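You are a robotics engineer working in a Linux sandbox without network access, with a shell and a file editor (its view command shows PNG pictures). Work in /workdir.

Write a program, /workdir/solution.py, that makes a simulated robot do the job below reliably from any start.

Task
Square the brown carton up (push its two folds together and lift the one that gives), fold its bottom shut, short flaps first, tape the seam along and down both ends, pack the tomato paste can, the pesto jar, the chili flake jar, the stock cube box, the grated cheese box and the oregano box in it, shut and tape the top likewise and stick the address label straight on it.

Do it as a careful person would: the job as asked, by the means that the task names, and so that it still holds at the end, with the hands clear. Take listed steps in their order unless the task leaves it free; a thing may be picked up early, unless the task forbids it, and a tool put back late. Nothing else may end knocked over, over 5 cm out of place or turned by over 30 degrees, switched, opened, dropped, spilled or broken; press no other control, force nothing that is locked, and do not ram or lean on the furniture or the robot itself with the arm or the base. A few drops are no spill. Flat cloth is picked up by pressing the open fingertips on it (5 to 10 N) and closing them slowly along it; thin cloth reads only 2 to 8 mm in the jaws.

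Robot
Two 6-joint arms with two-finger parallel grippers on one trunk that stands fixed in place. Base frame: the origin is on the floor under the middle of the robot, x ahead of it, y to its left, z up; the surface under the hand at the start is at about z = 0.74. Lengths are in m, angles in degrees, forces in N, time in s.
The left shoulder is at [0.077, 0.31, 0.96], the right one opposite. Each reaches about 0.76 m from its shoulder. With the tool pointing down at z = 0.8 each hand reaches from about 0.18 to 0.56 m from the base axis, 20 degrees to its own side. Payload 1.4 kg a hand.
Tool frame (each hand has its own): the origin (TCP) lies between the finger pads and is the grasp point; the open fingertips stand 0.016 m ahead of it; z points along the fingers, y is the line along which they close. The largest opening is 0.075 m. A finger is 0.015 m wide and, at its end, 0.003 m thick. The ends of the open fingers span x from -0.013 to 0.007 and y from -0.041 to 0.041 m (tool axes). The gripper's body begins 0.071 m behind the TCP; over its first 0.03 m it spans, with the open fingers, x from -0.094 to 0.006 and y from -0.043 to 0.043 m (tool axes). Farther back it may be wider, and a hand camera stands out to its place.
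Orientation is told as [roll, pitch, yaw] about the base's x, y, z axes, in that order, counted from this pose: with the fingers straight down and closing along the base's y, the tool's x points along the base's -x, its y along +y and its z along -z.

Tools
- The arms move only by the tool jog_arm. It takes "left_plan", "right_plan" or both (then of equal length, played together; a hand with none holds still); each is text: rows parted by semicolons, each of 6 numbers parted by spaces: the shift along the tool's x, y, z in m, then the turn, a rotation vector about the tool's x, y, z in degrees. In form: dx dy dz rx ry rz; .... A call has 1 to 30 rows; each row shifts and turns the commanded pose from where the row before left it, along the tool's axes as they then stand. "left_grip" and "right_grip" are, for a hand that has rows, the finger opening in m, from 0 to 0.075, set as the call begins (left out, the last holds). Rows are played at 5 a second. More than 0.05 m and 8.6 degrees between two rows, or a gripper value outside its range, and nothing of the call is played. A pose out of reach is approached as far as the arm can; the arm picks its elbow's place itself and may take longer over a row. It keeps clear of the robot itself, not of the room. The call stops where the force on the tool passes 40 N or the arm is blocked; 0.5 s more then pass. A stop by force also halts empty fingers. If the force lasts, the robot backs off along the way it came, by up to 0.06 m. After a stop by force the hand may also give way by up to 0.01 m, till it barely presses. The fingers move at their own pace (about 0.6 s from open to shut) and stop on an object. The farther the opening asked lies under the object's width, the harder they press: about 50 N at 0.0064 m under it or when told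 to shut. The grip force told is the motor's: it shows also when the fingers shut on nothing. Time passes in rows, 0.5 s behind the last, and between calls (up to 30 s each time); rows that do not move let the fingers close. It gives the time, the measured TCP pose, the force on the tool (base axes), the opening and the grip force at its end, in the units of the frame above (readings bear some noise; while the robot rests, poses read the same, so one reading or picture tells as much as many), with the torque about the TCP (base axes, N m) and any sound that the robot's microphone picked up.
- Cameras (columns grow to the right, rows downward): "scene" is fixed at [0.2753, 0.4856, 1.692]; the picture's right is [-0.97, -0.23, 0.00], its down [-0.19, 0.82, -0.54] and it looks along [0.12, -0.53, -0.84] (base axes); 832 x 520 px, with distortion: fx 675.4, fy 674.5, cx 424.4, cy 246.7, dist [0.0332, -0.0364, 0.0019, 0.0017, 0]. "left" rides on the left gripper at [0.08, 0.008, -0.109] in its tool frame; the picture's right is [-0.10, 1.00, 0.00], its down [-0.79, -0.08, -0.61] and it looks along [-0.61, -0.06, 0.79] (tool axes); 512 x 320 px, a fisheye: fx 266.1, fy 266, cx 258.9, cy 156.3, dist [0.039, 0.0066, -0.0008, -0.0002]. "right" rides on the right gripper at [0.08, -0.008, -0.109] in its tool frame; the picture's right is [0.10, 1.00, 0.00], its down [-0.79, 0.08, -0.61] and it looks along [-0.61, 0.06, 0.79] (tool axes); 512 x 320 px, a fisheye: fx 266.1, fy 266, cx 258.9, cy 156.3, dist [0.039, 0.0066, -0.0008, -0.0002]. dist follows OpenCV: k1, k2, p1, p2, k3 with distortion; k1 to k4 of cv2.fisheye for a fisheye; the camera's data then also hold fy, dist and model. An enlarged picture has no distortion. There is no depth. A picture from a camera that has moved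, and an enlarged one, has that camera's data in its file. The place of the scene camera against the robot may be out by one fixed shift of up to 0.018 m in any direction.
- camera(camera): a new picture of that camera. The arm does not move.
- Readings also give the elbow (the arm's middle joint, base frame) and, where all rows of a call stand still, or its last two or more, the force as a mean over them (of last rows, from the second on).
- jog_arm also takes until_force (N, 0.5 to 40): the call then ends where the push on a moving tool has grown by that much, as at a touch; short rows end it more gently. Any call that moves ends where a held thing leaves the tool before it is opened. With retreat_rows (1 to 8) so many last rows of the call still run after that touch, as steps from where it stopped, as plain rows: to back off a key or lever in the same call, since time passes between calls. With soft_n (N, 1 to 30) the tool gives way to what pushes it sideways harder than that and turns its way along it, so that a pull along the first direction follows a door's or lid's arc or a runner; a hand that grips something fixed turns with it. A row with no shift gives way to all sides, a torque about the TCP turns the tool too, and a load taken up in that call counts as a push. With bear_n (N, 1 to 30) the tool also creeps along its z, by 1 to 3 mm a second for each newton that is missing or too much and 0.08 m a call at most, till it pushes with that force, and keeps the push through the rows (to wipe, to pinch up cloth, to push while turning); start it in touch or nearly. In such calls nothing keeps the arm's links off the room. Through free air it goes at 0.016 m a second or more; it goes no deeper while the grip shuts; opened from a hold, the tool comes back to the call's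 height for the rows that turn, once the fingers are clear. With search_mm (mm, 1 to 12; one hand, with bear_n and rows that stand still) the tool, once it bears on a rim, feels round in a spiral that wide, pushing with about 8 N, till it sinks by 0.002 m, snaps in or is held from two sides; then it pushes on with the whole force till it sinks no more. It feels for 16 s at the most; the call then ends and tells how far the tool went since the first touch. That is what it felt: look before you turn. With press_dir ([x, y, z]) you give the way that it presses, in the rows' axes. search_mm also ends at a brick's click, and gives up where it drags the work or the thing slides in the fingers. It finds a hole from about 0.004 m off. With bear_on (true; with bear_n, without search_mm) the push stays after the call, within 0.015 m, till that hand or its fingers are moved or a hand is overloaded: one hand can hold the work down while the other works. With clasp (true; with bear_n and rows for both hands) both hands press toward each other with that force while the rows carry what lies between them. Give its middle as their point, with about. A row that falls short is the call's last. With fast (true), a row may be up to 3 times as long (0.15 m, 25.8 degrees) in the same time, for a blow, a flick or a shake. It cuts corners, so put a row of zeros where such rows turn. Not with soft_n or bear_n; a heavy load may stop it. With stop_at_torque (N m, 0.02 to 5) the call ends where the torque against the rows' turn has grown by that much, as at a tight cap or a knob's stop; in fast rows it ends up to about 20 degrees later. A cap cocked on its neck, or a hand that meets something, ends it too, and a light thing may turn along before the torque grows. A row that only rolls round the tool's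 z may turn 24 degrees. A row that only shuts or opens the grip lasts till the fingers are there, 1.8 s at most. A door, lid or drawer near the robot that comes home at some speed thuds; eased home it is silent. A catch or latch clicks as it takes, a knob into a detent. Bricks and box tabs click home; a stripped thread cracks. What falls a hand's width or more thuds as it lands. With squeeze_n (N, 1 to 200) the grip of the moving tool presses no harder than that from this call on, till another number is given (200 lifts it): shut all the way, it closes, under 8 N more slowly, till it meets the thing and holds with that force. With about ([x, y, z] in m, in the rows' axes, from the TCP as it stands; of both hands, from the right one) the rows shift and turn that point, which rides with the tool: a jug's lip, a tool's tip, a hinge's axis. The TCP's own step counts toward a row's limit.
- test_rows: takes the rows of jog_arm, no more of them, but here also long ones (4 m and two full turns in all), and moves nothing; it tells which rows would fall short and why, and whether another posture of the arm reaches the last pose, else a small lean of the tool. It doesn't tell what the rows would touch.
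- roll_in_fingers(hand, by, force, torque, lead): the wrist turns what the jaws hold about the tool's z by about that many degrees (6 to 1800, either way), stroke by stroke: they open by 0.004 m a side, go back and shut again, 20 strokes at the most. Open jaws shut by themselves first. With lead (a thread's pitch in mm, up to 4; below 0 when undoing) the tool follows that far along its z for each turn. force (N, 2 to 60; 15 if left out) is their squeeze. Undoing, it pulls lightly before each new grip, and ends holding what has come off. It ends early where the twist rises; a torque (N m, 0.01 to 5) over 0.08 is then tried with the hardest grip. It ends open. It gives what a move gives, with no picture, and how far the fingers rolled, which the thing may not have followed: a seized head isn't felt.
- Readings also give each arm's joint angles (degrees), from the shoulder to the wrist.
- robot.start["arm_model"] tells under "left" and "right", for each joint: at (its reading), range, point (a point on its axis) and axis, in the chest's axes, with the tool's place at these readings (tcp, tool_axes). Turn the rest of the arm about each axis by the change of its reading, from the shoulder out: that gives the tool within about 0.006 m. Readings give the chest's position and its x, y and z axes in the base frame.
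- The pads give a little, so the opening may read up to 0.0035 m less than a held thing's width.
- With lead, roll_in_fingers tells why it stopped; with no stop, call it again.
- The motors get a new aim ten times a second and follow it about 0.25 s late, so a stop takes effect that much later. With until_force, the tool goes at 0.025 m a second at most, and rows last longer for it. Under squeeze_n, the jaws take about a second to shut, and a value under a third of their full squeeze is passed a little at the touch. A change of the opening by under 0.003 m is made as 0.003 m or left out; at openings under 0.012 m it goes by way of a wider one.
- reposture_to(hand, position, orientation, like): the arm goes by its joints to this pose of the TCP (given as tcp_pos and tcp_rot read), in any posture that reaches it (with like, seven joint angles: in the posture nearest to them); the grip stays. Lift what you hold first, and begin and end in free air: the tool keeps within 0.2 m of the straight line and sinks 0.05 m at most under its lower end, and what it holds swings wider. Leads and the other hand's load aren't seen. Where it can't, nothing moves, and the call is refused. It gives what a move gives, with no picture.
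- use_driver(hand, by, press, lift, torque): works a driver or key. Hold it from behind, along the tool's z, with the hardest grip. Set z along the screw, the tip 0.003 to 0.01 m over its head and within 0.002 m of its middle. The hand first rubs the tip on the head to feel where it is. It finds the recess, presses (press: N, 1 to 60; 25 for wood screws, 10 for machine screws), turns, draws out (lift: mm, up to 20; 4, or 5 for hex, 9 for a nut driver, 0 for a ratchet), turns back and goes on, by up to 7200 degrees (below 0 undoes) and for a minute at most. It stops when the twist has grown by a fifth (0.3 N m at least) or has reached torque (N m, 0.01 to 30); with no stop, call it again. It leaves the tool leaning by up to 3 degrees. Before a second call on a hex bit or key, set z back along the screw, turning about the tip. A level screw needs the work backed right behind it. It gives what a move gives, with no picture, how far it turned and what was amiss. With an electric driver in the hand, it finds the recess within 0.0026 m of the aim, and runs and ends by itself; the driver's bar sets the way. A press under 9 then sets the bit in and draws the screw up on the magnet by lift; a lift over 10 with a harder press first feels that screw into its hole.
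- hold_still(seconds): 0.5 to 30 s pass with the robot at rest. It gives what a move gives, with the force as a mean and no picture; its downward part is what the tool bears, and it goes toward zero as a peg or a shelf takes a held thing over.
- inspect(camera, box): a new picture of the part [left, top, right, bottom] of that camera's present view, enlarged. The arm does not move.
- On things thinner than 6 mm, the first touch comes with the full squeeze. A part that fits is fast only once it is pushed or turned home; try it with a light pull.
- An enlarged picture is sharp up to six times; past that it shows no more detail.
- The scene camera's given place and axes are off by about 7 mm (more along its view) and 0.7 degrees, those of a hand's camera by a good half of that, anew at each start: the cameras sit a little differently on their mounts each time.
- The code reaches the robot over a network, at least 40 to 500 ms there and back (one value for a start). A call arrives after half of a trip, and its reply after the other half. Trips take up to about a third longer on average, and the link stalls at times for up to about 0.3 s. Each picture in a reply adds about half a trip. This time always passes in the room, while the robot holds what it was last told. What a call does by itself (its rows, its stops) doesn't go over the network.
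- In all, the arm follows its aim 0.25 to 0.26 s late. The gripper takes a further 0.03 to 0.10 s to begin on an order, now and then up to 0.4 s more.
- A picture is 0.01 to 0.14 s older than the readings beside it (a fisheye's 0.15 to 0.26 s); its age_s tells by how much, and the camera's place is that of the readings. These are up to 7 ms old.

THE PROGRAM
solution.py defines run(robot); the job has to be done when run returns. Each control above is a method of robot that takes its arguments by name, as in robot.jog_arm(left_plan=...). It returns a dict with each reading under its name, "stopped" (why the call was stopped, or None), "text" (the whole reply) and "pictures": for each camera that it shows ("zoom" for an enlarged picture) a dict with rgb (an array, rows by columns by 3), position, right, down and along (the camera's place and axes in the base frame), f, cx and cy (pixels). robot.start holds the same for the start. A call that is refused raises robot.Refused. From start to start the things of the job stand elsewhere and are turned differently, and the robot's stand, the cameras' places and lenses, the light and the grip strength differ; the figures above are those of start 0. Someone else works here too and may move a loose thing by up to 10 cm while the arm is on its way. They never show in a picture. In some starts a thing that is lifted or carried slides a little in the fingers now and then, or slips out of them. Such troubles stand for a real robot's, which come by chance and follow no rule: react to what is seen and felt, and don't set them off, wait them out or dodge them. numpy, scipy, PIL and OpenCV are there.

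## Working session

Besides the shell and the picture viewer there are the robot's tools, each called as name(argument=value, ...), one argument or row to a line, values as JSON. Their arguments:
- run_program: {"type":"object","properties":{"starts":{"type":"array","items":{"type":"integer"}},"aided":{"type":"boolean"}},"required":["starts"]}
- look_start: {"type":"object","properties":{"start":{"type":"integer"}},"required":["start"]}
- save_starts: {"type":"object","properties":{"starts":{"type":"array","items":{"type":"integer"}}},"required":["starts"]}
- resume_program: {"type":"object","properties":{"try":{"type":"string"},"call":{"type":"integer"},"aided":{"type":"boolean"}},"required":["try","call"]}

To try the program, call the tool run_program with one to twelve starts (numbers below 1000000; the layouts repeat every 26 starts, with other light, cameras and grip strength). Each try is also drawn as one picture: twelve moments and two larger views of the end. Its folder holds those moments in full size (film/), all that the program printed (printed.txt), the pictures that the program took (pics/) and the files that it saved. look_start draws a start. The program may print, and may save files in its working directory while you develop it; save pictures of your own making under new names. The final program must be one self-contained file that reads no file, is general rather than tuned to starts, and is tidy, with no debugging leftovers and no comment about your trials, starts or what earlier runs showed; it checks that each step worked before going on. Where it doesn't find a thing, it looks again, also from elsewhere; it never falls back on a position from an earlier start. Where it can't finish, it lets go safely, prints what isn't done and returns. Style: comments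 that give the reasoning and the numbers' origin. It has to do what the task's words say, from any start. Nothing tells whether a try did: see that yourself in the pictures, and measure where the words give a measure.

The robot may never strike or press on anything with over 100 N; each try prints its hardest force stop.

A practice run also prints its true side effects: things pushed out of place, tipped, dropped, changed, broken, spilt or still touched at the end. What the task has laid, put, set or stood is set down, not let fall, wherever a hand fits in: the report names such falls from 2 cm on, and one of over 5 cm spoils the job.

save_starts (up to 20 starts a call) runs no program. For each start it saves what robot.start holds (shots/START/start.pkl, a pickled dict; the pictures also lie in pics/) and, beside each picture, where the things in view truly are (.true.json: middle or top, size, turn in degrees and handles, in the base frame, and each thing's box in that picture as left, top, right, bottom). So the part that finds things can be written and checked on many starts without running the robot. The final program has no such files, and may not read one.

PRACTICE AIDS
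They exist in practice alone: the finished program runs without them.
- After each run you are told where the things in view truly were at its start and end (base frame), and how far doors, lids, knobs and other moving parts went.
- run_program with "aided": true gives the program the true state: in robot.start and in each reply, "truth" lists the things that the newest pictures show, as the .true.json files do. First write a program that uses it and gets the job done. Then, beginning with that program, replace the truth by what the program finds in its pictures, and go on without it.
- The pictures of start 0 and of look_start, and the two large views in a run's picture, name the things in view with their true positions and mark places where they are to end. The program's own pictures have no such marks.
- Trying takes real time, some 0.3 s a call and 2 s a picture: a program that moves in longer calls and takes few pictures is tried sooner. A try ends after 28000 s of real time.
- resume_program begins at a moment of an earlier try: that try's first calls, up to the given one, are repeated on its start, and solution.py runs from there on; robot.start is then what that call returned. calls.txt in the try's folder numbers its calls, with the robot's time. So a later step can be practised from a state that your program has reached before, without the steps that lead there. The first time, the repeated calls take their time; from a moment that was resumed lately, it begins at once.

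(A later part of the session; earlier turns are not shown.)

```bash
cd /workdir; cat src/kin.py src/body.py
```

```text
import itertools
import math
import numpy as np
import cv2
from scipy.spatial.transform import Rotation
from scipy.optimize import least_squares
from scipy.spatial.distance import cdist

X, Y, Z = np.eye(3)
DOWN = np.diag([-1.0, 1.0, -1.0])      # tool axes with the fingers straight down
HANDS = ('left', 'right')
LEFT, RIGHT = HANDS
SIDE = {LEFT: 1.0, RIGHT: -1.0}
OTHER = {LEFT: RIGHT, RIGHT: LEFT}


def vec(*a):
    return np.array(a, float)


def unit(v):
    v = np.asarray(v, float)
    return v / np.linalg.norm(v, axis=-1, keepdims=True)


def rot(axis, deg):
    return from_rotvec(unit(axis) * deg)


def rotvec(R):
    return np.degrees(cv2.Rodrigues(np.ascontiguousarray(R))[0][:, 0])


def from_rotvec(v):
    return cv2.Rodrigues(np.radians(np.asarray(v, float)))[0]


def wrap(deg, period=360.0):
    return (deg + period / 2) % period - period / 2


def pose(p, R=None):
    T = np.eye(4)
    T[:3, 3] = p
    if R is not None:
        T[:3, :3] = R
    return T


def inv(T):
    return pose(-T[:3, :3].T @ T[:3, 3], T[:3, :3].T)


def apply(T, p):
    return np.asarray(p, float) @ T[:3, :3].T + T[:3, 3]


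def shifted(T, d):
    return pose(T[:3, 3] + np.asarray(d, float), T[:3, :3])


def turned(T, axis, deg, about):
    R = rot(axis, deg)
    return pose(R @ (T[:3, 3] - about) + about, R @ T[:3, :3])


def axes(z, x=None, y=None):
    """Tool axes from the finger direction z and, roughly, the tool's x or y."""
    z = unit(z)
    if x is None:
        x = np.cross(y, z)
    x = unit(x - z * np.dot(x, z))
    return np.column_stack([x, np.cross(z, x), z])


def rpy_to_axes(rpy):
    return Rotation.from_euler('xyz', rpy, degrees=True).as_matrix() @ DOWN


def axes_to_rpy(R):
    return Rotation.from_matrix(R @ DOWN.T).as_euler('xyz', degrees=True)


def blend(A, B, s):
    return pose(A[:3, 3] + s * (B[:3, 3] - A[:3, 3]),
                A[:3, :3] @ from_rotvec(s * rotvec(A[:3, :3].T @ B[:3, :3])))


# Arm geometry: robot.start["arm_model"] unwound to the readings (0, 0, 90, 0, 90, 0), base frame.
Q_ZERO = vec(0, 0, 90, 0, 90, 0)
Q_LOW = vec(-148, -88, 2, -88, 2, -118)
Q_HIGH = vec(173, 118, 175, 88, 178, 118)
UPPER_ARM, FOREARM, FOREARM_BEND = 0.264, math.hypot(0.245, 0.06), math.atan2(0.06, 0.245)
WRIST_LINK = 0.074
WRIST_IN_TOOL = vec(-0.044, 0, -0.1664)


def joint_lines(hand):
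    s = SIDE[hand]
    y = 0.3 * s
    points = np.array([[0.06, y, 0.919], [0.08, y, 0.96], [0.08, y, 1.224], [0.325, y, 1.284],
                       [0.399, y, 1.284], [0.399, y, 1.284]])
    return points, np.array([-s * Z, Y, Y, Y, s * Z, -s * X])


def link_frames(hand, q):
    """How each of the six links has moved from the zero posture, and the tool's pose."""
    points, dirs = joint_lines(hand)
    T, frames = np.eye(4), []
    for p, a, dq in zip(points, dirs, np.asarray(q, float) - Q_ZERO):
        R = from_rotvec(a * dq)
        T = T @ pose(p - R @ p, R)
        frames.append(T)
    return frames, T @ pose([0.5654, 0.3 * SIDE[hand], 1.24], np.column_stack([-Z, Y, X]))


def forward(hand, q):
    return link_frames(hand, q)[1]


def inverse(hand, T):
    """Joint angles (elbow up) that put the tool at T, limits not applied; too far bends the elbow backward."""
    s = SIDE[hand]
    w = apply(T, WRIST_IN_TOOL) - [0.06, 0.3 * s, 0.96]
    heading = math.atan2(w[1], w[0])
    c, n = math.cos(heading), math.sin(heading)
    R = np.array([[c, n, 0], [-n, c, 0], [0, 0, 1]]) @ T[:3, :3]
    yaw = math.asin(max(-1.0, min(1.0, R[1, 2])))
    pitch = math.atan2(-R[2, 2], R[0, 2])
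    a = math.hypot(w[0], w[1]) - 0.02 - WRIST_LINK * math.cos(pitch)
    b = w[2] + WRIST_LINK * math.sin(pitch)
    cos_elbow = (a * a + b * b - UPPER_ARM ** 2 - FOREARM ** 2) / (2 * UPPER_ARM * FOREARM)
    elbow = math.acos(max(cos_elbow, -1.0)) if cos_elbow <= 1 else -math.sqrt(2 * (cos_elbow - 1))
    lean = math.atan2(a, b) - math.atan2(FOREARM * math.sin(elbow), UPPER_ARM + FOREARM * math.cos(elbow))
    elbow += FOREARM_BEND
    up = vec(math.sin(pitch), 0, math.cos(pitch))
    roll = math.atan2(R[:, 1] @ up, -R[:, 0] @ up)
    return np.degrees([-s * heading, lean, elbow, wrap(pitch - lean - elbow + math.pi / 2, 2 * math.pi),
                       math.pi / 2 + s * yaw, -s * roll])


def joint_margin(q):
    """Degrees left to the nearest joint limit; each 2 mm that the arm can still stretch count as one."""
    bend = math.radians(q[2]) - FOREARM_BEND
    stretch = math.copysign((UPPER_ARM + FOREARM) * (1 - math.cos(bend / 2)), bend)
    return min((q - Q_LOW).min(), (Q_HIGH - q).min(), 500 * stretch - 1)


def joint_axes(hand, frames):
    """A point on each joint's axis and its direction, for links that stand at frames."""
    points, dirs = joint_lines(hand)
    F = np.array(frames)
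    return np.einsum('nij,nj->ni', F[:, :3, :3], points) + F[:, :3, 3], np.einsum('nij,nj->ni', F[:, :3, :3], dirs)


def jacobian(hand, q, point):
    """Rows: speed of a point that rides with the tool, then the tool's turning speed, per joint (rad)."""
    points, dirs = joint_axes(hand, link_frames(hand, q)[0])
    return np.vstack([np.cross(dirs, point - points).T, dirs.T])


def weight_torques(hand, q):
    """Torque of the arm's own weight about each joint (N m), from rough link masses."""
    frames = link_frames(hand, q)[0]
    points, dirs = joint_axes(hand, frames)
    y = 0.3 * SIDE[hand]
    masses = vec(0, 1.4, 1.0, 0.45, 0.4, 0.7)
    centres = ([0, y, 0], [0.08, y, 1.09], [0.2, y, 1.275], [0.385, y, 1.3], [0.41, y, 1.284], [0.47, y, 1.275])
    moments = np.array([m * apply(F, c) for m, F, c in zip(masses, frames, centres)])
    levers = np.cumsum(moments[::-1], 0)[::-1] - np.cumsum(masses[::-1])[::-1, None] * points
    return -9.81 * (dirs[:, 0] * levers[:, 1] - dirs[:, 1] * levers[:, 0])


OPEN = 0.075
TIP = vec(0.001, 0, 0.016)          # middle of the fingertips' end edge, tool frame


def finger_balls():
    """One finger as small balls (x, y outward from its pad, z, radius), measured on enlarged pictures."""
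    balls = []
    for z in (0.0145, 0.008, 0.0, -0.008, -0.016, -0.024, -0.032, -0.04, -0.048):
        rear = np.interp(-z, (-0.016, 0.015, 0.03, 0.042), (-0.005, -0.04, -0.06, -0.095))
        thick = np.interp(-z, (-0.016, 0.045), (0.003, 0.024))
        for x in np.linspace(0.007, rear, int((0.007 - rear) / 0.009) + 2):
            radius = thick * np.interp(x, (rear, 0.007), (0.6, 1)) / 2
            balls.append((np.clip(x, rear + radius, 0.007 - radius), radius, z, radius))
    return np.array(balls)


FINGER = finger_balls()
# Rail plate, motor, the camera's stalk and the camera (tool frame).
PALM = np.array([(x, y, -0.067, 0.013) for x in np.linspace(-0.083, -0.005, 6) for y in np.linspace(-0.03, 0.03, 5)]
                + [(-0.044, 0, z, 0.032) for z in np.arange(-0.1, -0.17, -0.015)]
                + [(x, 0, -0.125, 0.007) for x in np.arange(-0.005, 0.07, 0.01)]
                + [(0.08, 0, -0.115, 0.019)])
# Link number, place in the zero posture (x, z) and radius.
LINKS = np.array([(1, 0.08, 1.05, 0.05), (1, 0.08, 1.14, 0.05), (2, 0.08, 1.224, 0.055), (2, 0.14, 1.28, 0.045),
                  (2, 0.2, 1.284, 0.042), (2, 0.26, 1.284, 0.042), (3, 0.325, 1.284, 0.048), (3, 0.36, 1.325, 0.04),
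                  (3, 0.399, 1.34, 0.043), (4, 0.399, 1.284, 0.042)])


def hand_balls(gap):
    fingers = [FINGER * [1, s, 1, 1] + [0, s * gap / 2, 0, 0] for s in (-1, 1)]
    return np.vstack(fingers + [PALM])


def arm_balls(hand, T, gap, load=None):
    """The arm with its tool at T as balls in the base frame; load is what it holds, in the tool frame."""
    frames = link_frames(hand, inverse(hand, T))[0]
    links = [(*apply(frames[int(i)], [x, 0.3 * SIDE[hand], z]), r) for i, x, z, r in LINKS]
    riding = hand_balls(gap) if load is None else np.vstack([hand_balls(gap), load])
    return np.vstack([links, np.column_stack([apply(T, riding[:, :3]), riding[:, 3]])])


def box(centre, size, yaw=0.0):
    return pose(centre, rot(Z, yaw)), np.asarray(size, float) / 2


def distances(balls, boxes):
    """Distance from each ball to the nearest box; negative where they overlap."""
    frames, half = np.array([T for T, _ in boxes]), np.array([h for _, h in boxes])
    d = np.abs((balls[None, :, :3] - frames[:, None, :3, 3]) @ frames[:, :3, :3]) - half[:, None]
    return (np.linalg.norm(np.maximum(d, 0), axis=2) + np.minimum(d.max(2), 0)).min(0) - balls[:, 3]


def clearance(balls, boxes):
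    return distances(balls, boxes).min()


def apart(a, b):
    """Least distance between two sets of balls."""
    return (cdist(a[:, :3], b[:, :3]) - a[:, 3:] - b[:, 3]).min()
```

```bash
cd /workdir; cat src/bot.py
```

```text
class Trouble(Exception):
    """A step did not work out; the message says what was seen or felt."""


STIFFNESS = vec(400, 400, 400, 12, 12, 12)      # N m per rad, command against reading
FLEX = vec(0, 0.05, 0.03, 0.5, 0.5, 0.3)        # degrees per N m, reading against the true joint
GIVE = np.degrees(1 / STIFFNESS) + FLEX
# What calibration may find: six joint offsets (degrees), then shift (m) and turn (degrees) of the
# shoulder and of the camera on the hand.  Means and spreads come from pictures of known things.
ERROR_MEAN = vec(0, 0, 0, 0, 0, 0, 0.006, 0.002, -0.003, 0, -0.9, 0, 0, 0, 0, 0, 0, 0)
ERROR_SPREAD = vec(0.8, 0.8, 0.8, 2, 2, 2, 0.003, 0.003, 0.002, 0.4, 0.4, 0.1, 0.004, 0.004, 0.004, 0.4, 0.4, 0.4)
NO_FORCE = np.zeros(3)


def small_pose(x):
    return pose(x[:3], from_rotvec(x[3:6]))


def read_pose(reply, hand):
    return pose(reply[hand + '_tcp_pos'], rpy_to_axes(reply[hand + '_tcp_rot']))


class Key:
    """A true tool pose, with the force the tool is to exert there at the point `at` (tool frame)."""

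    def __init__(self, T, force=NO_FORCE, at=TIP):
        self.T, self.force, self.at = T, np.asarray(force, float), np.asarray(at, float)

    def towards(self, other, s):
        """The way to another key, on which the point `at` goes straight."""
        R = blend(self.T, other.T, s)[:3, :3]
        point = (1 - s) * apply(self.T, other.at) + s * apply(other.T, other.at)
        return Key(pose(point - R @ other.at, R), self.force + s * (other.force - self.force), other.at)


class Arm:
    """Turns motor readings into true poses and wished poses into motor commands."""

    def __init__(self, hand, start):
        self.hand, self.error = hand, ERROR_MEAN.copy()
        self.mount = inv(read_pose(start, hand)) @ View(start['pictures'][hand]).T
        self.q = self.aim = inverse(hand, read_pose(start, hand))
        self.gap = self.grip = OPEN
        self.load, self.weight = None, None     # what it holds: balls, and (newtons, place), tool frame
        self.goal = Key(self.tool())

    def shoulder(self, error):
        at = vec(0.06, 0.3 * SIDE[self.hand], 0.92)
        return pose(at) @ small_pose(error[6:12]) @ pose(-at)

    def bent(self):
        """The readings plus what the links yield to their weight and to the load the motors hold."""
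        return self.q + FLEX * (weight_torques(self.hand, self.q) + STIFFNESS * np.radians(self.q - self.aim))

    def tool(self, q=None, error=None):
        error = self.error if error is None else error
        return self.shoulder(error) @ forward(self.hand, (self.bent() if q is None else q) + error[:6])

    def camera(self, q=None, error=None):
        error = self.error if error is None else error
        return self.tool(q, error) @ self.mount @ small_pose(error[12:])

    def command(self, key):
        """Motor angles for a key: the soft joints are aimed beyond it by what the forces bend them."""
        q = inverse(self.hand, inv(self.shoulder(self.error)) @ key.T)
        torque = jacobian(self.hand, q, apply(key.T, key.at))[:3].T @ key.force
        if self.weight:
            torque += self.weight[0] * jacobian(self.hand, q, apply(key.T, self.weight[1]))[2]
        return q - self.error[:6] - FLEX * weight_torques(self.hand, q) + GIVE * torque

    def margin(self, key):
        return joint_margin(self.command(key if isinstance(key, Key) else Key(key)))

    def miss(self, key=None):
        """Where the tool's point is, counted from where the key wants it."""
        key = key or self.goal
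        return apply(self.tool(), key.at) - apply(key.T, key.at)

    def balls(self, T=None, gap=None):
        return arm_balls(self.hand, self.goal.T if T is None else T, self.gap if gap is None else gap, self.load)


class Bot:
    """Both arms: moves given as true poses, and pictures with their true cameras."""

    def __init__(self, robot):
        self.robot, self.reply = robot, robot.start
        self.arms = {h: Arm(h, robot.start) for h in HANDS}
        self.scene_error = np.zeros(6)

    def call(self, name, **arguments):
        reply = getattr(self.robot, name)(**arguments)
        if 'left_tcp_pos' in reply:
            self.reply = reply
            for hand, arm in self.arms.items():
                arm.q, arm.gap = inverse(hand, read_pose(reply, hand)), reply[hand + '_finger_gap']
        return reply

    def picture(self, camera, reply=None):
        view = View((reply or self.call('camera', camera=camera))['pictures'][camera])
        view.hand = camera if camera in HANDS else None
        if view.hand:
            view.q = self.arms[camera].bent()
            view.T = self.arms[camera].camera()
        else:
            view.told = view.T
            view.T = view.told @ small_pose(self.scene_error)
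        view.hide(np.vstack([arm.balls(arm.tool()) for arm in self.arms.values()]))
        return view

    def play(self, aims, grips=None, **options):
        """Send motor angles, one set a row; returns why the arms stopped, or None."""
        for hand, grip in (grips or {}).items():
            self.arms[hand].grip = grip
            options[hand + '_grip'] = grip
        for first in range(0, max(map(len, aims.values())), 30):
            for hand, rows in aims.items():
                poses = [forward(hand, q) for q in [self.arms[hand].aim] + rows[first:first + 30]]
                steps = [inv(a) @ b for a, b in zip(poses, poses[1:])]
                options[hand + '_plan'] = ';'.join('%.6f %.6f %.6f %.4f %.4f %.4f' % (*D[:3, 3], *rotvec(D[:3, :3]))
                                                   for D in steps)
            stopped = self.call('jog_arm', **options)['stopped']
            for hand, rows in aims.items():
                arm = self.arms[hand]
                arm.aim = arm.q if stopped else rows[first:first + 30][-1]
                if stopped:
                    arm.goal = Key(arm.tool())
            if stopped:
                return stopped
        return None

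    def follow(self, aims, grips=None, step=0.045, turn=8.0, rest=0, **options):
        """Go through motor angles by the joints, in as many rows as step (m) and turn (degrees) ask."""
        count = max(map(len, aims.values()))
        ways = {h: [self.arms[h].aim] + q + [q[-1]] * (count - len(q)) for h, q in aims.items()}
        rows = {h: [] for h in ways}
        for i in range(count):
            n = 1
            while True:
                parts = {h: np.linspace(w[i], w[i + 1], n + 1) for h, w in ways.items()}
                worst = max(stride(forward(h, a), forward(h, b), step, turn)
                            for h, p in parts.items() for a, b in zip(p, p[1:]))
                if worst <= 1:
                    break
                n = max(n + 1, int(n * worst))
            for h in rows:
                rows[h] += list(parts[h][1:])
        return self.play({h: r + r[-1:] * rest for h, r in rows.items()}, grips, **options)

    def move(self, paths, grips=None, step=0.02, turn=6.0, rest=0, **options):
        """Go straight from key to key, both hands in step; raises Trouble if they are stopped."""
        count = max(map(len, paths.values()))
        keys = {h: [self.arms[h].goal] + [k if isinstance(k, Key) else Key(k) for k in p + p[-1:] * (count - len(p))]
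                for h, p in paths.items()}
        aims = {h: [] for h in keys}
        for i in range(count):
            n = math.ceil(max(max(stride(k[i].T, k[i + 1].T, step, turn),
                                  np.linalg.norm(k[i + 1].force - k[i].force) / 4, 1) for k in keys.values()) - 1e-6)
            for h, k in keys.items():
                for j in range(n):
                    key = k[i].towards(k[i + 1], (j + 1) / n)
                    if self.arms[h].margin(key) < 0.2:
                        raise Trouble('the %s hand cannot reach %s' % (h, np.round(key.T[:3, 3], 2)))
                    aims[h].append(self.arms[h].command(key))
        for h, k in keys.items():
            self.arms[h].goal = k[-1]
        stopped = self.follow(aims, grips, rest=rest, **options)
        if stopped:
            raise Trouble(stopped)

    def steer(self, paths, limit=0.025, report=None):
        """Go key by key, and aim each beyond its place by what the ones before were missed.

        A newton more than reckoned bends a wrist by up to 5 mm at the fingertip; this takes it out again.
        """
        trims = {h: np.zeros(3) for h in paths}
        for keys in zip(*paths.values()):
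            self.move({h: [Key(shifted(k.T, trims[h]), k.force, k.at)] for h, k in zip(paths, keys)})
            for hand, key in zip(paths, keys):
                trim = trims[hand] - 0.8 * self.arms[hand].miss(key)
                trims[hand] = trim * min(1.0, limit / (np.linalg.norm(trim) + 1e-9))
            if report:
                report([mm(self.arms[h].miss(k)) for h, k in zip(paths, keys)])

    def travel(self, goals, obstacles, grips=None, room=0.025, rest=0):
        """Go by the joints to far poses, round the obstacles and the other arm."""
        ways = {h: self.route(h, T, obstacles, room, (grips or {}).get(h)) for h, T in goals.items()}
        if len(goals) == 2 and not (all(ways.values()) and self.pass_each_other(ways)):
            for hand in sorted(goals, key=lambda h: ways[h] is None):
                self.travel({hand: goals[hand]}, obstacles, grips and {h: grips[h] for h in grips if h == hand}, room, rest)
            return
        for hand, way in ways.items():
            if way is None:
                raise Trouble('no free way for the %s hand to %s' % (hand, np.round(goals[hand][:3, 3], 2)))
        for hand, T in goals.items():
            self.arms[hand].goal = Key(T)
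        stopped = self.follow({h: [self.arms[h].command(Key(T)) for T in w[1:]] for h, w in ways.items()}, grips, rest=rest)
        if stopped:
            raise Trouble(stopped)

    def pass_each_other(self, ways):
        count = max(map(len, ways.values()))
        padded = {h: w + w[-1:] * (count - len(w)) for h, w in ways.items()}
        for i in range(count - 1):
            legs = [[self.arms[h].balls(T) for T in joint_leg(h, w[i], w[i + 1], 12)] for h, w in padded.items()]
            if min(apart(a, b) for a, b in zip(*legs)) < 0.02:
                return False
        return True

    def route(self, hand, goal, obstacles, room, grip=None):
        """Poses to pass through, or None.  Near its ends a way may be as tight as those ends are."""
        arm, other = self.arms[hand], self.arms[OTHER[hand]].balls()
        start, gap = arm.goal.T, max(arm.gap, grip or 0)
        if arm.margin(goal) < 0.5:
            return None

        def free(T):
            balls = arm.balls(T, gap)
            return min(clearance(balls, obstacles), apart(balls, other))

        ends = [(T[:3, 3], free(T)) for T in (start, goal)]

        def open_leg(A, B):
            return all(free(T) >= min([room] + [c - 0.002 + 0.15 * np.linalg.norm(T[:3, 3] - p) for p, c in ends])
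                       for T in joint_leg(hand, A, B))

        rng = np.random.default_rng(0)
        trees = [[start]], [[goal]]
        for attempt in range(700):
            near, far = trees[attempt % 2], trees[1 - attempt % 2]
            if attempt:
                way = near[rng.integers(len(near))] if attempt > 120 else near[0]
                T = way[-1]
                shift = rng.normal(size=3) * 0.05 + rng.uniform(0, 0.12) * Z - rng.uniform(0, 0.06) * T[:3, 2]
                T = pose(T[:3, 3] + shift, from_rotvec(rng.normal(size=3) * 10 - rng.uniform(0, 20) * Y) @ T[:3, :3])
                if len(way) > 3 or arm.margin(T) < 3 or free(T) < room or not open_leg(way[-1], T):
                    continue
                near.append(way + [T])
            here = inverse(hand, near[-1][-1])
            for way in sorted(far, key=lambda w: len(w) * 30 + np.abs(inverse(hand, w[-1]) - here).max())[:5]:
                if open_leg(near[-1][-1], way[-1]):
                    return (near[-1] + way[::-1])[::1 - 2 * (attempt % 2)]
        return None

    def wait(self, seconds):
        self.call('hold_still', seconds=seconds)


def stride(A, B, step, turn):
    """How many rows of that size lie between two poses."""
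    D = inv(A) @ B
    return max(np.linalg.norm(D[:3, 3]) / step, np.linalg.norm(rotvec(D[:3, :3])) / turn)


def joint_leg(hand, A, B, count=None):
    qa, qb = inverse(hand, A), inverse(hand, B)
    count = count or int(max(np.abs(qb - qa) / vec(2.5, 2.5, 2.5, 4, 4, 8))) + 2
    return [forward(hand, q) for q in np.linspace(qa, qb, count)]
```

```bash
cd /workdir; cat src/job.py src/plan.py src/shape.py
```

```text
HALF = vec(LENGTH / 2 + BOARD, WIDTH / 2 + BOARD, HEIGHT / 2 + BOARD / 2)     # of the shut carton, outside
REACH_OUT = HEIGHT / 2 + FLAP                                                 # middle to an open long flap's edge
BOTTOM, TOP = -1, 1
SET = 0.655                         # share of a fold beyond 10 degrees that a crease keeps
CREASE = 1.6                        # N m that a metre of crease takes to fold
# The robot's own shelf and mast.
TRUNK = [box((0.02, 0, 0.86), (0.25, 0.76, 0.07)), box((0.0, 0, 1.3), (0.09, 0.09, 0.9))]
TABLE_TOP = box((0.6, 0, TABLE - 0.02), (0.9, 2.0, 0.04))


def standing(x, y, phi, end_up):
    """Pose of the carton with that end up: on its open top flaps, or on its taped bottom."""
    height = REACH_OUT if end_up == BOTTOM else HALF[2]
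    return pose([x, y, TABLE + height], rot(Z, phi) @ np.column_stack([Y, -end_up * X, end_up * Z]))


def heading(T):
    """Angle of the carton's length against the base's y."""
    return math.degrees(math.atan2(-T[0, 0], T[1, 0]))


class Job:
    def __init__(self, robot):
        self.bot = Bot(robot)
        self.arms = self.bot.arms
        self.carton, self.shear, self.flaps = None, FLAT, {}
        self.things = {}            # name: box of everything else that stands on the table
        self.table_edge = None

    def panels(self):
        return carton_panels(self.carton, self.shear, self.flaps)

    def around(self, *but):
        """All that the arms must keep clear of, except the carton and the things named."""
        return TRUNK + [TABLE_TOP] + [b for name, b in self.things.items() if name not in but]

    def travel(self, goals, grips=None, rest=0):
        self.bot.travel(goals, self.around() + self.panels(), grips, rest=rest)

    def park(self, *hands):
        self.travel({h: pose([0.3, 0.4 * SIDE[h], 1.06], rot(Z, 10 * SIDE[h]) @ rot(Y, -30) @ DOWN) for h in hands})

    # ---- looking round ----

    def survey(self):
        """Calibrate the arms on the flat carton."""
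        bot = self.bot
        # Till things are found, keep over all that may stand on the table and short of the instruction card.
        unknown = TRUNK + [box((0.6, 0, 0.79), (0.9, 2.0, 0.1)), box((0.82, 0, 0.95), (0.4, 1.2, 0.4))]
        place = find_flat_carton([bot.picture(camera, bot.reply) for camera in ('scene', LEFT, RIGHT)])
        middle = apply(lying(*place), (-WIDTH / 2, -WIDTH / 2, 0))
        rest = {h: pose([0.3, 0.42 * SIDE[h], 1.06], rot(Z, 10 * SIDE[h]) @ rot(Y, -30) @ DOWN) for h in HANDS}
        views = []
        bot.travel(rest, unknown, {h: OPEN for h in HANDS})
        for hand, arm in self.arms.items():
            poses = [T for T in looks_at(arm, middle, unknown, (0.27, 0.4))
                     if apart(arm.balls(T), self.arms[OTHER[hand]].balls()) > 0.05]
            for T in spread_out(hand, poses, 6):
                bot.travel({hand: T}, unknown, rest=2)
                views.append(bot.picture(hand))
            bot.travel({hand: rest[hand]}, unknown)
        self.carton = lying(*calibrate(bot, views, find_flat_carton(views)))
        return views

    # ---- squaring up ----

    def square_up(self, x, y):
        """Push the folds together, lift the right one, and crease the walls beyond square so that they stay."""
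        bot = self.bot
        start = vec(*self.carton[:2, 3], heading(self.carton))
        # The left hand pushes with the back of its shut fingers; the right one, open, takes its fold
        # between the fingers, to push with the outer one and later to press on top with the inner one.
        at = {LEFT: vec(0.001, -0.003, 0.016), RIGHT: vec(0.001, -OPEN / 2, 0.016)}
        floor, felt = {h: TABLE for h in HANDS}, {h: 0.0 for h in HANDS}

        def keys(place, angle, heights, out=0.0, force=0.0):
            Q, a = rot(Z, place[2]), math.radians(angle)
            u, middle = Q @ Y, vec(place[0], place[1], 0)
            lean = WIDTH * (Z * math.sin(a) - u * math.cos(a))
            points = {LEFT: middle + LENGTH / 2 * u, RIGHT: middle - LENGTH / 2 * u + lean - WIDTH * math.sin(math.radians(FLAT)) * Z}
            tilt = {LEFT: -20 - 0.5 * max(angle - 50, 0), RIGHT: 10}
            push = {LEFT: -u, RIGHT: unit(LENGTH * u - lean) if angle > 10 else u}
            return {h: key_at(points[h] + (SIDE[h] * out + felt[h]) * u + (floor[h] + heights[h]) * Z,
                              Q @ rot(X, tilt[h]) @ DOWN, at[h], force * push[h]) for h in HANDS}

        def go(*moments, **options):
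            bot.move({h: [m[h] for m in moments] for h in HANDS}, **options)

        def level(height):
            return {h: height for h in HANDS}

        def tip(hand):
            return apply(self.arms[hand].tool(), at[hand])

        self.travel({h: k.T for h, k in keys(start, FLAT, level(0.05), 0.009).items()}, {LEFT: 0.0, RIGHT: OPEN})
        go(keys(start, FLAT, level(0.008), 0.009))
        go(keys(start, FLAT, level(-0.005), 0.009), step=0.004)
        floor.update({h: tip(h)[2] for h in HANDS})
        print('floor', floor)
        # The right fold stands 7 to 14 mm over the table; a fingertip higher than 9 mm slips over it.
        for right, most in ((5.5, 15), (4, 19), (7, 22)):
            heights = {LEFT: 0.0005, RIGHT: right / 1000}
            # Force without contact would swing the soft wrists up and over the folds, so touch them first.
            go(keys(start, FLAT, heights, 0.009), keys(start, FLAT, heights, -0.01), step=0.004)
            for hand, key in keys(start, FLAT, heights).items():
                felt[hand] += (tip(hand) - apply(key.T, key.at)) @ key.T[:3, 1]
            go(*[keys(start, FLAT, heights, -0.008 * (1 - force / 8), force) for force in (2, 4, 6, 8)])
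            span = np.linalg.norm(tip(LEFT) - tip(RIGHT))
            print(felt, span, self.told())
            rise = [keys(start, angle, heights, 0, force) for angle, force in
                    ((7.4, 8), (7.4, most), (10, most), (14, most - 3), (19, 10), (25, 8), (30, 7))]
            for k in rise:
                go(k, step=0.005)
                print(span - np.linalg.norm(tip(LEFT) - tip(RIGHT)), self.told())
            # At 30 degrees the folds are 13.5 mm nearer each other.
            if span - np.linalg.norm(tip(LEFT) - tip(RIGHT)) > 0.007:
                break
            go(keys(start, FLAT, heights, 0, 7), keys(start, FLAT, heights), keys(start, FLAT, heights, 0.009), step=0.01)
        else:
            raise Trouble('neither fold gives')
        goal = vec(x, y, 0)
        go(*[keys(start + (goal - start) * np.clip((angle - 30) / 55, 0, 1), angle, heights, 0, 5)
             for angle in (40, 50, 60, 70, 80, 88)], step=0.015)
        print(self.told())
        self.carton, self.shear = lying(*goal), 90.0
        self.crease(9)

    def crease(self, seconds):
        """Shear the lying carton on to its creases' stop at 135 degrees and hold it there.

        Friction under the right hand's inner fingertip draws the upper wall along, so nothing has to
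        hold the carton back.  The creases take a set with time: after nine seconds they spring back to square.
        """
        bot, arm = self.bot, self.arms[RIGHT]
        Q = rot(Z, heading(self.carton))
        u, at = Q @ Y, vec(0.001, OPEN / 2 + 0.0015, 0.016)
        top = apply(arm.tool(), at) * [1, 1, 0] + (TABLE + WIDTH + 2 * BOARD) * Z

        def key(angle, force, lift=0.0):
            a = math.radians(angle)
            return key_at(top + WIDTH * ((math.sin(a) - 1) * Z - math.cos(a) * u) + lift * Z,
                          Q @ rot(X, max(0, 10 - 0.4 * (angle - 90))) @ DOWN, at, force)

        bot.move({RIGHT: [key(90, 3 * u, 0.006), key(90, 3 * u - 8 * Z)]}, step=0.005)
        left = self.arms[LEFT].goal
        bot.move({LEFT: [eased(left), eased(left, 0.012 * u + 0.02 * Z), eased(left, 0.02 * u + 0.09 * Z)]})
        self.park(LEFT)
        bot.move({RIGHT: [key(a, (3 * u - 8 * Z) * max(0, (130 - a) / 40) - 4 * Z * min(1, (a - 90) / 40))
                          for a in range(95, 141, 5)]})
        print(self.told())
        bot.wait(seconds)
        bot.move({RIGHT: [key(a, NO_FORCE, 0.004) for a in range(135, 89, -5)]})
        bot.move({RIGHT: [pose(arm.goal.T[:3, 3] + 0.03 * Z - 0.02 * u, Q @ rot(Y, -15) @ DOWN)]})
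        print(self.told())

    # ---- turning and shifting the carton between the fingertips ----

    def clasp(self, poses, spot, squeeze=5.5, follow=(0.0, 0.3, 0.6)):
        """Take the end walls at `spot` (the carton's y, z) between the fingertips and lead it through the poses."""
        keys = {}
        for hand, arm in self.arms.items():
            touches = [Touch(apply(T, (SIDE[hand] * HALF[0], *spot)), -SIDE[hand] * T[:3, 0],
                             -SIDE[hand] * squeeze * T[:3, 0], carton_panels(T, 90.0, self.flaps),
                             T[:3, :3] @ poses[0][:3, :3].T) for T in poses]
            keys[hand], merit = fingertip_keys(arm, touches, self.around(), follow, slant=(42, 90))
            print(hand, 'merit', merit, keys[hand][0].T[:3, 2], keys[hand][-1].T[:3, 2], keys[hand][0].at)
            if merit < 0:
                raise Trouble('the %s hand cannot follow the carton' % hand)
        out = {h: SIDE[h] * poses[0][:3, 0] for h in HANDS}
        self.travel({h: eased(keys[h][0], 0.016 * out[h]).T for h in HANDS}, {h: 0.0 for h in HANDS})
        # The walls lean by some millimetres, so close in till the two tips together lag behind their aims.
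        for depth in np.arange(0.0, 0.035, 0.005):
            self.bot.move({h: [eased(keys[h][0], -depth * out[h])] for h in HANDS}, step=0.005)
            felt = {h: self.arms[h].miss(keys[h][0]) @ out[h] for h in HANDS}
            if sum(felt.values()) + 2 * depth > 0.007:
                break
        else:
            raise Trouble('the fingertips met no carton')
        print('felt', felt)
        keys = {h: [Key(shifted(k.T, felt[h] * SIDE[h] * T[:3, 0]), k.force, k.at) for k, T in zip(keys[h], poses)] for h in HANDS}
        self.bot.move({h: keys[h][:1] for h in HANDS})
        for i in range(1, len(poses), self.chunk):
            self.bot.move({h: keys[h][i:i + self.chunk] for h in HANDS}, step=0.012, turn=4)
            print(self.told())
        self.carton = poses[-1]
        self.bot.move({h: [eased(keys[h][-1]), eased(keys[h][-1], 0.016 * SIDE[h] * poses[-1][:3, 0])] for h in HANDS}, step=0.008)

    def tumble(self, x, y, phi, back, up):
        """Tip the carton a quarter turn away from the robot, so that it ends at x, y, turned to phi.

        The tips take it `back` and `up` from its middle.  As they rise, its weight turns it between
        them with its far lower edge trailing on the table; that edge swings through under the tips,
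        and as they sink again it takes the carton the rest of the way.
        """
        T = self.carton
        u = T[:3, 0]
        ahead = np.cross(u, Z)
        corners = np.array([apply(F, half * s) for F, half in self.panels() for s in itertools.product((-1, 1), repeat=3)])
        edge = T[:3, 3] * [1, 1, 0] + TABLE * Z + ahead * ((corners - T[:3, 3]) @ ahead).max()
        spot = T[:3, 3] + up * Z - back * ahead
        over = math.degrees(math.atan2((edge - spot) @ ahead, spot[2] - TABLE))
        held = apply(inv(T), spot)

        def landing(tilt):
            swung = turned(turned(T, u, 90, edge), Z, phi - heading(T), edge)
            return shifted(turned(turned(T, u, tilt, edge), Z, phi - heading(T), edge), vec(x, y, swung[2, 3]) - swung[:3, 3])

        swung = min(90.0, over + 27)
        goal = apply(landing(swung), held)
        poses = []
        for tilt in np.linspace(0, over, 9):
            share = np.clip((tilt - 5) / (over - 5), 0, 1)
            P = turned(turned(T, u, tilt, edge), Z, share * (phi - heading(T)), edge)
            poses.append(shifted(P, (spot + share * (goal - spot) - apply(P, held)) * [1, 1, 0] + 0.007 * share * Z))
        top = apply(poses[-1], held)
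        poses += [shifted(landing(swung), top - goal)] + [landing(tilt) for tilt in np.linspace(swung, 90, 1 + int((95 - swung) / 6))]
        self.clasp(poses + [shifted(poses[-1], -0.002 * Z)], held[1:])
        self.carton = poses[-1]

    # ---- folding ----

    def flap_touch(self, wall, end, angle, reach, force=0.0, along=0.0):
        """A push on the outside of a flap folded to that angle, `reach` from its crease."""
        boxes = carton_panels(self.carton, self.shear, {**self.flaps, (wall, end): angle})
        F = boxes[3 * WALLS.index(wall) + (3 + end) // 2][0]
        push = end * F[:3, 1]
        return Touch(apply(F, (along, -end * BOARD / 2, reach - FLAP / 2)), push, force * push, boxes,
                     rot(F[:3, 0], -angle * end))

    def fold(self, walls, end, angle):
        """Fold two opposite flaps in to that angle and let them take a set.

        The empty carton slides, tips and shears at a fraction of the force that a flap needs, so both
        hands push at once, each on the middle of its flap.
        """
        bot, reach = self.bot, 0.066
        if self.flap_touch(walls[0], end, 0, 0).push[1] > 0:
            walls = walls[::-1]
        start = min(self.flaps.get((w, end), 0.0) for w in walls)
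        angles = start + (angle - start) * np.linspace(0, 1, 14) ** 1.25
        moments = CREASE * (LENGTH if 'front' in walls else WIDTH) * np.interp(angles - start, (0, 10, 50), (0, 0.65, 1))
        creases = [self.flap_touch(w, end, 0, 0).point for w in walls]
        fence = pose(np.mean(creases, 0) + 0.17 * Z, axes(Z, x=creases[1] - creases[0])), vec(0.001, 0.1, 0.15)
        keys, touches = {}, {}
        for hand, wall in zip(HANDS, walls):
            touches[hand] = [self.flap_touch(wall, end, a, reach, m / reach) for a, m in zip(angles, moments)]
            keys[hand], merit = fingertip_keys(self.arms[hand], touches[hand], self.around() + [fence], (0, 0.3, 0.6), slant=(-20, 65))
            print(hand, 'merit', merit, keys[hand][0].T[:3, 2], keys[hand][-1].T[:3, 2])
            if merit < 0:
                raise Trouble('the %s hand cannot follow the %s flap' % (hand, wall))
        self.travel({h: eased(keys[h][0], -0.016 * touches[h][0].push).T for h in HANDS}, {h: 0.0 for h in HANDS})
        bot.steer(keys, report=lambda m: print(m, self.told()))
        bot.wait(12)
        rest = SET * (angle - 10)
        self.flaps.update({(w, end): rest for w in walls})
        back = [i for i, a in enumerate(angles) if a > rest - 12][::-1]
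        bot.move({h: [eased(keys[h][i]) for i in back] + [eased(keys[h][back[-1]], -0.016 * touches[h][back[-1]].push)] for h in HANDS})


class Touch:
    """One moment of a fingertip's push: where, which way, the force, and how the things stand then."""

    def __init__(self, point, push, force, boxes, turn=np.eye(3)):
        self.point, self.push, self.force = np.asarray(point, float), unit(push), np.asarray(force, float)
        self.boxes, self.turn = boxes, turn


TIP_CORNERS = vec([0.007, 0.003, 0.016], [0.007, -0.003, 0.016], [-0.005, 0.003, 0.016], [-0.005, -0.003, 0.016])
ORIENTATIONS = Rotation.random(12000, random_state=0).as_matrix()


def key_at(point, R, at, force=NO_FORCE):
    return Key(pose(point - R @ at, R), force, at)


def fingertip_keys(arm, touches, obstacles, follow=(0.0,), avoid=None, slant=(0, 90)):
    """Keys for the shut fingertips along the touches, and how good they are (1 is ample, under 0 fails).

    The hand may turn by a share (one of `follow`) of what the touched thing turns.  Of all orientations
    the one is taken that keeps farthest from joint limits, obstacles and the rest of the touched thing.
    """
    probes = [touches[i] for i in sorted(set(np.rint(np.linspace(0, len(touches) - 1, 6)).astype(int)))]
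    hand = hand_balls(0.0)
    away = np.linalg.norm(hand[:, :3] - TIP, axis=1)

    def keys(R, share, some):
        frames = [from_rotvec(share * rotvec(t.turn)) @ R for t in some]
        at = TIP_CORNERS[np.argmax(TIP_CORNERS @ sum(F.T @ t.push for F, t in zip(frames, some)))]
        return [key_at(t.point, F, at, t.force) for F, t in zip(frames, some)]

    def merit(R, share, floor):
        way, worst = keys(R, share, probes), 2.0
        for key, touch in zip(way, probes):
            angle = math.degrees(math.acos(min(1.0, key.T[:3, 2] @ touch.push)))
            worst = min(worst, joint_margin(inverse(arm.hand, key.T)) / 14, 1 + (angle - slant[0]) / 10, 1 + (slant[1] - angle) / 20)
            if worst <= floor:
                return worst
        for key, touch in zip(way, probes):
            balls = arm.balls(key.T, 0.0)
            # The hand has to fit in a cone that stands on the contact, with a fifth of the distance to spare.
            spare = distances(balls[len(LINKS):][:len(hand)], touch.boxes)[away > 0.012] / np.minimum(away[away > 0.012], 0.1)
            worst = min(worst, spare.min() / 0.2, (clearance(balls, obstacles) - 0.004) / 0.02, arm.margin(key) / 10,
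                        clearance(balls[:len(LINKS)], touch.boxes) / 0.03,
                        2.0 if avoid is None else (apart(balls, avoid) - 0.015) / 0.03)
            if worst <= floor:
                return worst
        return worst

    return search_orientation(merit, follow, lambda R, share: keys(R, share, touches),
                              ORIENTATIONS[ORIENTATIONS[:, :, 2] @ probes[len(probes) // 2].push > 0.2])


def search_orientation(merit, variants, result, candidates):
    """The best of the candidates and variants by merit(R, variant, floor), then bettered by small steps."""
    best = (-1.0, candidates[0], variants[0])
    for i, R in enumerate(candidates):
        variant = variants[i % len(variants)]
        value = merit(R, variant, best[0])
        if value > best[0]:
            best = (value, R, variant)
    rng = np.random.default_rng(0)
    for spread in np.linspace(10, 1.5, 120):
        R, variant = from_rotvec(rng.normal(size=3) * spread) @ best[1], best[2]
        value = merit(R, variant, best[0])
        if value > best[0]:
            best = (value, R, variant)
    return result(*best[1:]), best[0]


def eased(key, shift=NO_FORCE):
    """The key without its force, and shifted."""
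    return Key(shifted(key.T, shift), NO_FORCE, key.at)


# The carton, between its creases: length, width, height, flap length, board thickness.
LENGTH, WIDTH, HEIGHT, FLAP, BOARD = 0.24, 0.17, 0.101, 0.085, 0.0035
TABLE = 0.74
WALLS = ('front', 'left', 'back', 'right')


def carton_panels(T, shear=90.0, flaps=None):
    """The twelve panels as (pose, half sizes).

    T is the middle of the squared carton: x along it to the left wall, y from the front wall to the
    back wall, z from the bottom to the top.  flaps maps (wall, -1 bottom or +1 top) to degrees folded in.
    """
    a = math.radians(shear)
    lean = WIDTH * vec(-math.cos(a), math.sin(a), 0)
    left, right = vec(LENGTH, -WIDTH, 0) / 2, vec(-LENGTH, -WIDTH, 0) / 2
    panels = []
    for wall, p, q in zip(WALLS, (right, left, left + lean, right + lean), (left, left + lean, right + lean, right)):
        span = np.linalg.norm(q - p)
        along = (q - p) / span
        inward = np.cross(Z, along)
        middle = (p + q) / 2 - inward * BOARD / 2
        half_height = HEIGHT / 2 - (BOARD if wall in ('left', 'right') else 0)
        panels.append((T @ pose(middle, np.column_stack([along, inward, Z])), vec(span / 2, BOARD / 2, half_height)))
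        for end in (-1, 1):
            b = math.radians((flaps or {}).get((wall, end), 0.0))
            out = end * Z * math.cos(b) + inward * math.sin(b)
            frame = pose(middle + end * half_height * Z + out * FLAP / 2,
                         np.column_stack([along, np.cross(out, along), out]))
            panels.append((T @ frame, vec(span / 2 - 0.003, BOARD / 2, FLAP / 2)))
    return panels


def lying(x, y, phi):
    """Pose of the carton on its front wall (middle at x, y), its bottom towards the robot."""
    return pose([x, y, TABLE + BOARD + WIDTH / 2], rot(Z, phi) @ np.column_stack([Y, Z, X]))


def ray_hits(origin, rays, boxes):
    """Distance along each ray to the first box (infinite where it meets none)."""
    nearest = np.full(len(rays), np.inf)
    for T, half in boxes:
        o = (origin - T[:3, 3]) @ T[:3, :3]
        d = rays @ T[:3, :3]
        d = np.where(np.abs(d) < 1e-9, 1e-9, d)
        t0, t1 = (-half - o) / d, (half - o) / d
        enter, leave = np.minimum(t0, t1).max(1), np.maximum(t0, t1).min(1)
        nearest = np.where((enter < leave) & (enter > 0), np.minimum(nearest, enter), nearest)
    return nearest


def outline(view, camera, boxes, spacing=0.008):
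    """Points of the boxes' outline in a view: box numbers, places in those boxes, pixels, outward normals."""
    owner, local, step = [], [], []
    for i, (_, half) in enumerate(boxes):
        for k in range(3):
            count = int(2 * half[k] / spacing)
            for s1, s2 in ((1, 1), (1, -1), (-1, 1), (-1, -1)) if count else ():
                p = np.tile(half * np.roll([0, s1, s2], k), (count, 1))
                p[:, k] = half[k] * ((np.arange(count) + 0.5) * 2 / count - 1)
                owner += [i] * count
                local.append(p)
                step.append(np.tile(np.eye(3)[k] * 1e-3, (count, 1)))
    owner, local, step = np.array(owner), np.vstack(local), np.vstack(step)
    world = placed(boxes, owner, local)
    pixels = view.project(world, camera)
    tangent = view.project(placed(boxes, owner, local + step), camera) - pixels
    keep = view.visible(pixels) & (np.linalg.norm(tangent, axis=1) > 0.1)
    owner, local, pixels, tangent = owner[keep], local[keep], pixels[keep], tangent[keep]
    normals = unit(tangent[:, ::-1] * [1, -1])

    def covered(offset):
        return np.isfinite(ray_hits(camera[:3, 3], view.rays(pixels + offset * normals, camera), boxes))

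    # Slots a few pixels wide show nothing of the background, so the outside must be clear for some way.
    ahead, behind = covered(0.15), covered(-0.15)
    keep = (ahead != behind) & ~np.where(ahead, covered(-5), covered(5))
    normals = np.where(ahead[:, None], -normals, normals)
    return owner[keep], local[keep], pixels[keep], normals[keep]


def placed(boxes, owner, local):
    frames = np.array([T for T, _ in boxes])[owner]
    return np.einsum('nij,nj->ni', frames[:, :3, :3], local) + frames[:, :3, 3]
```

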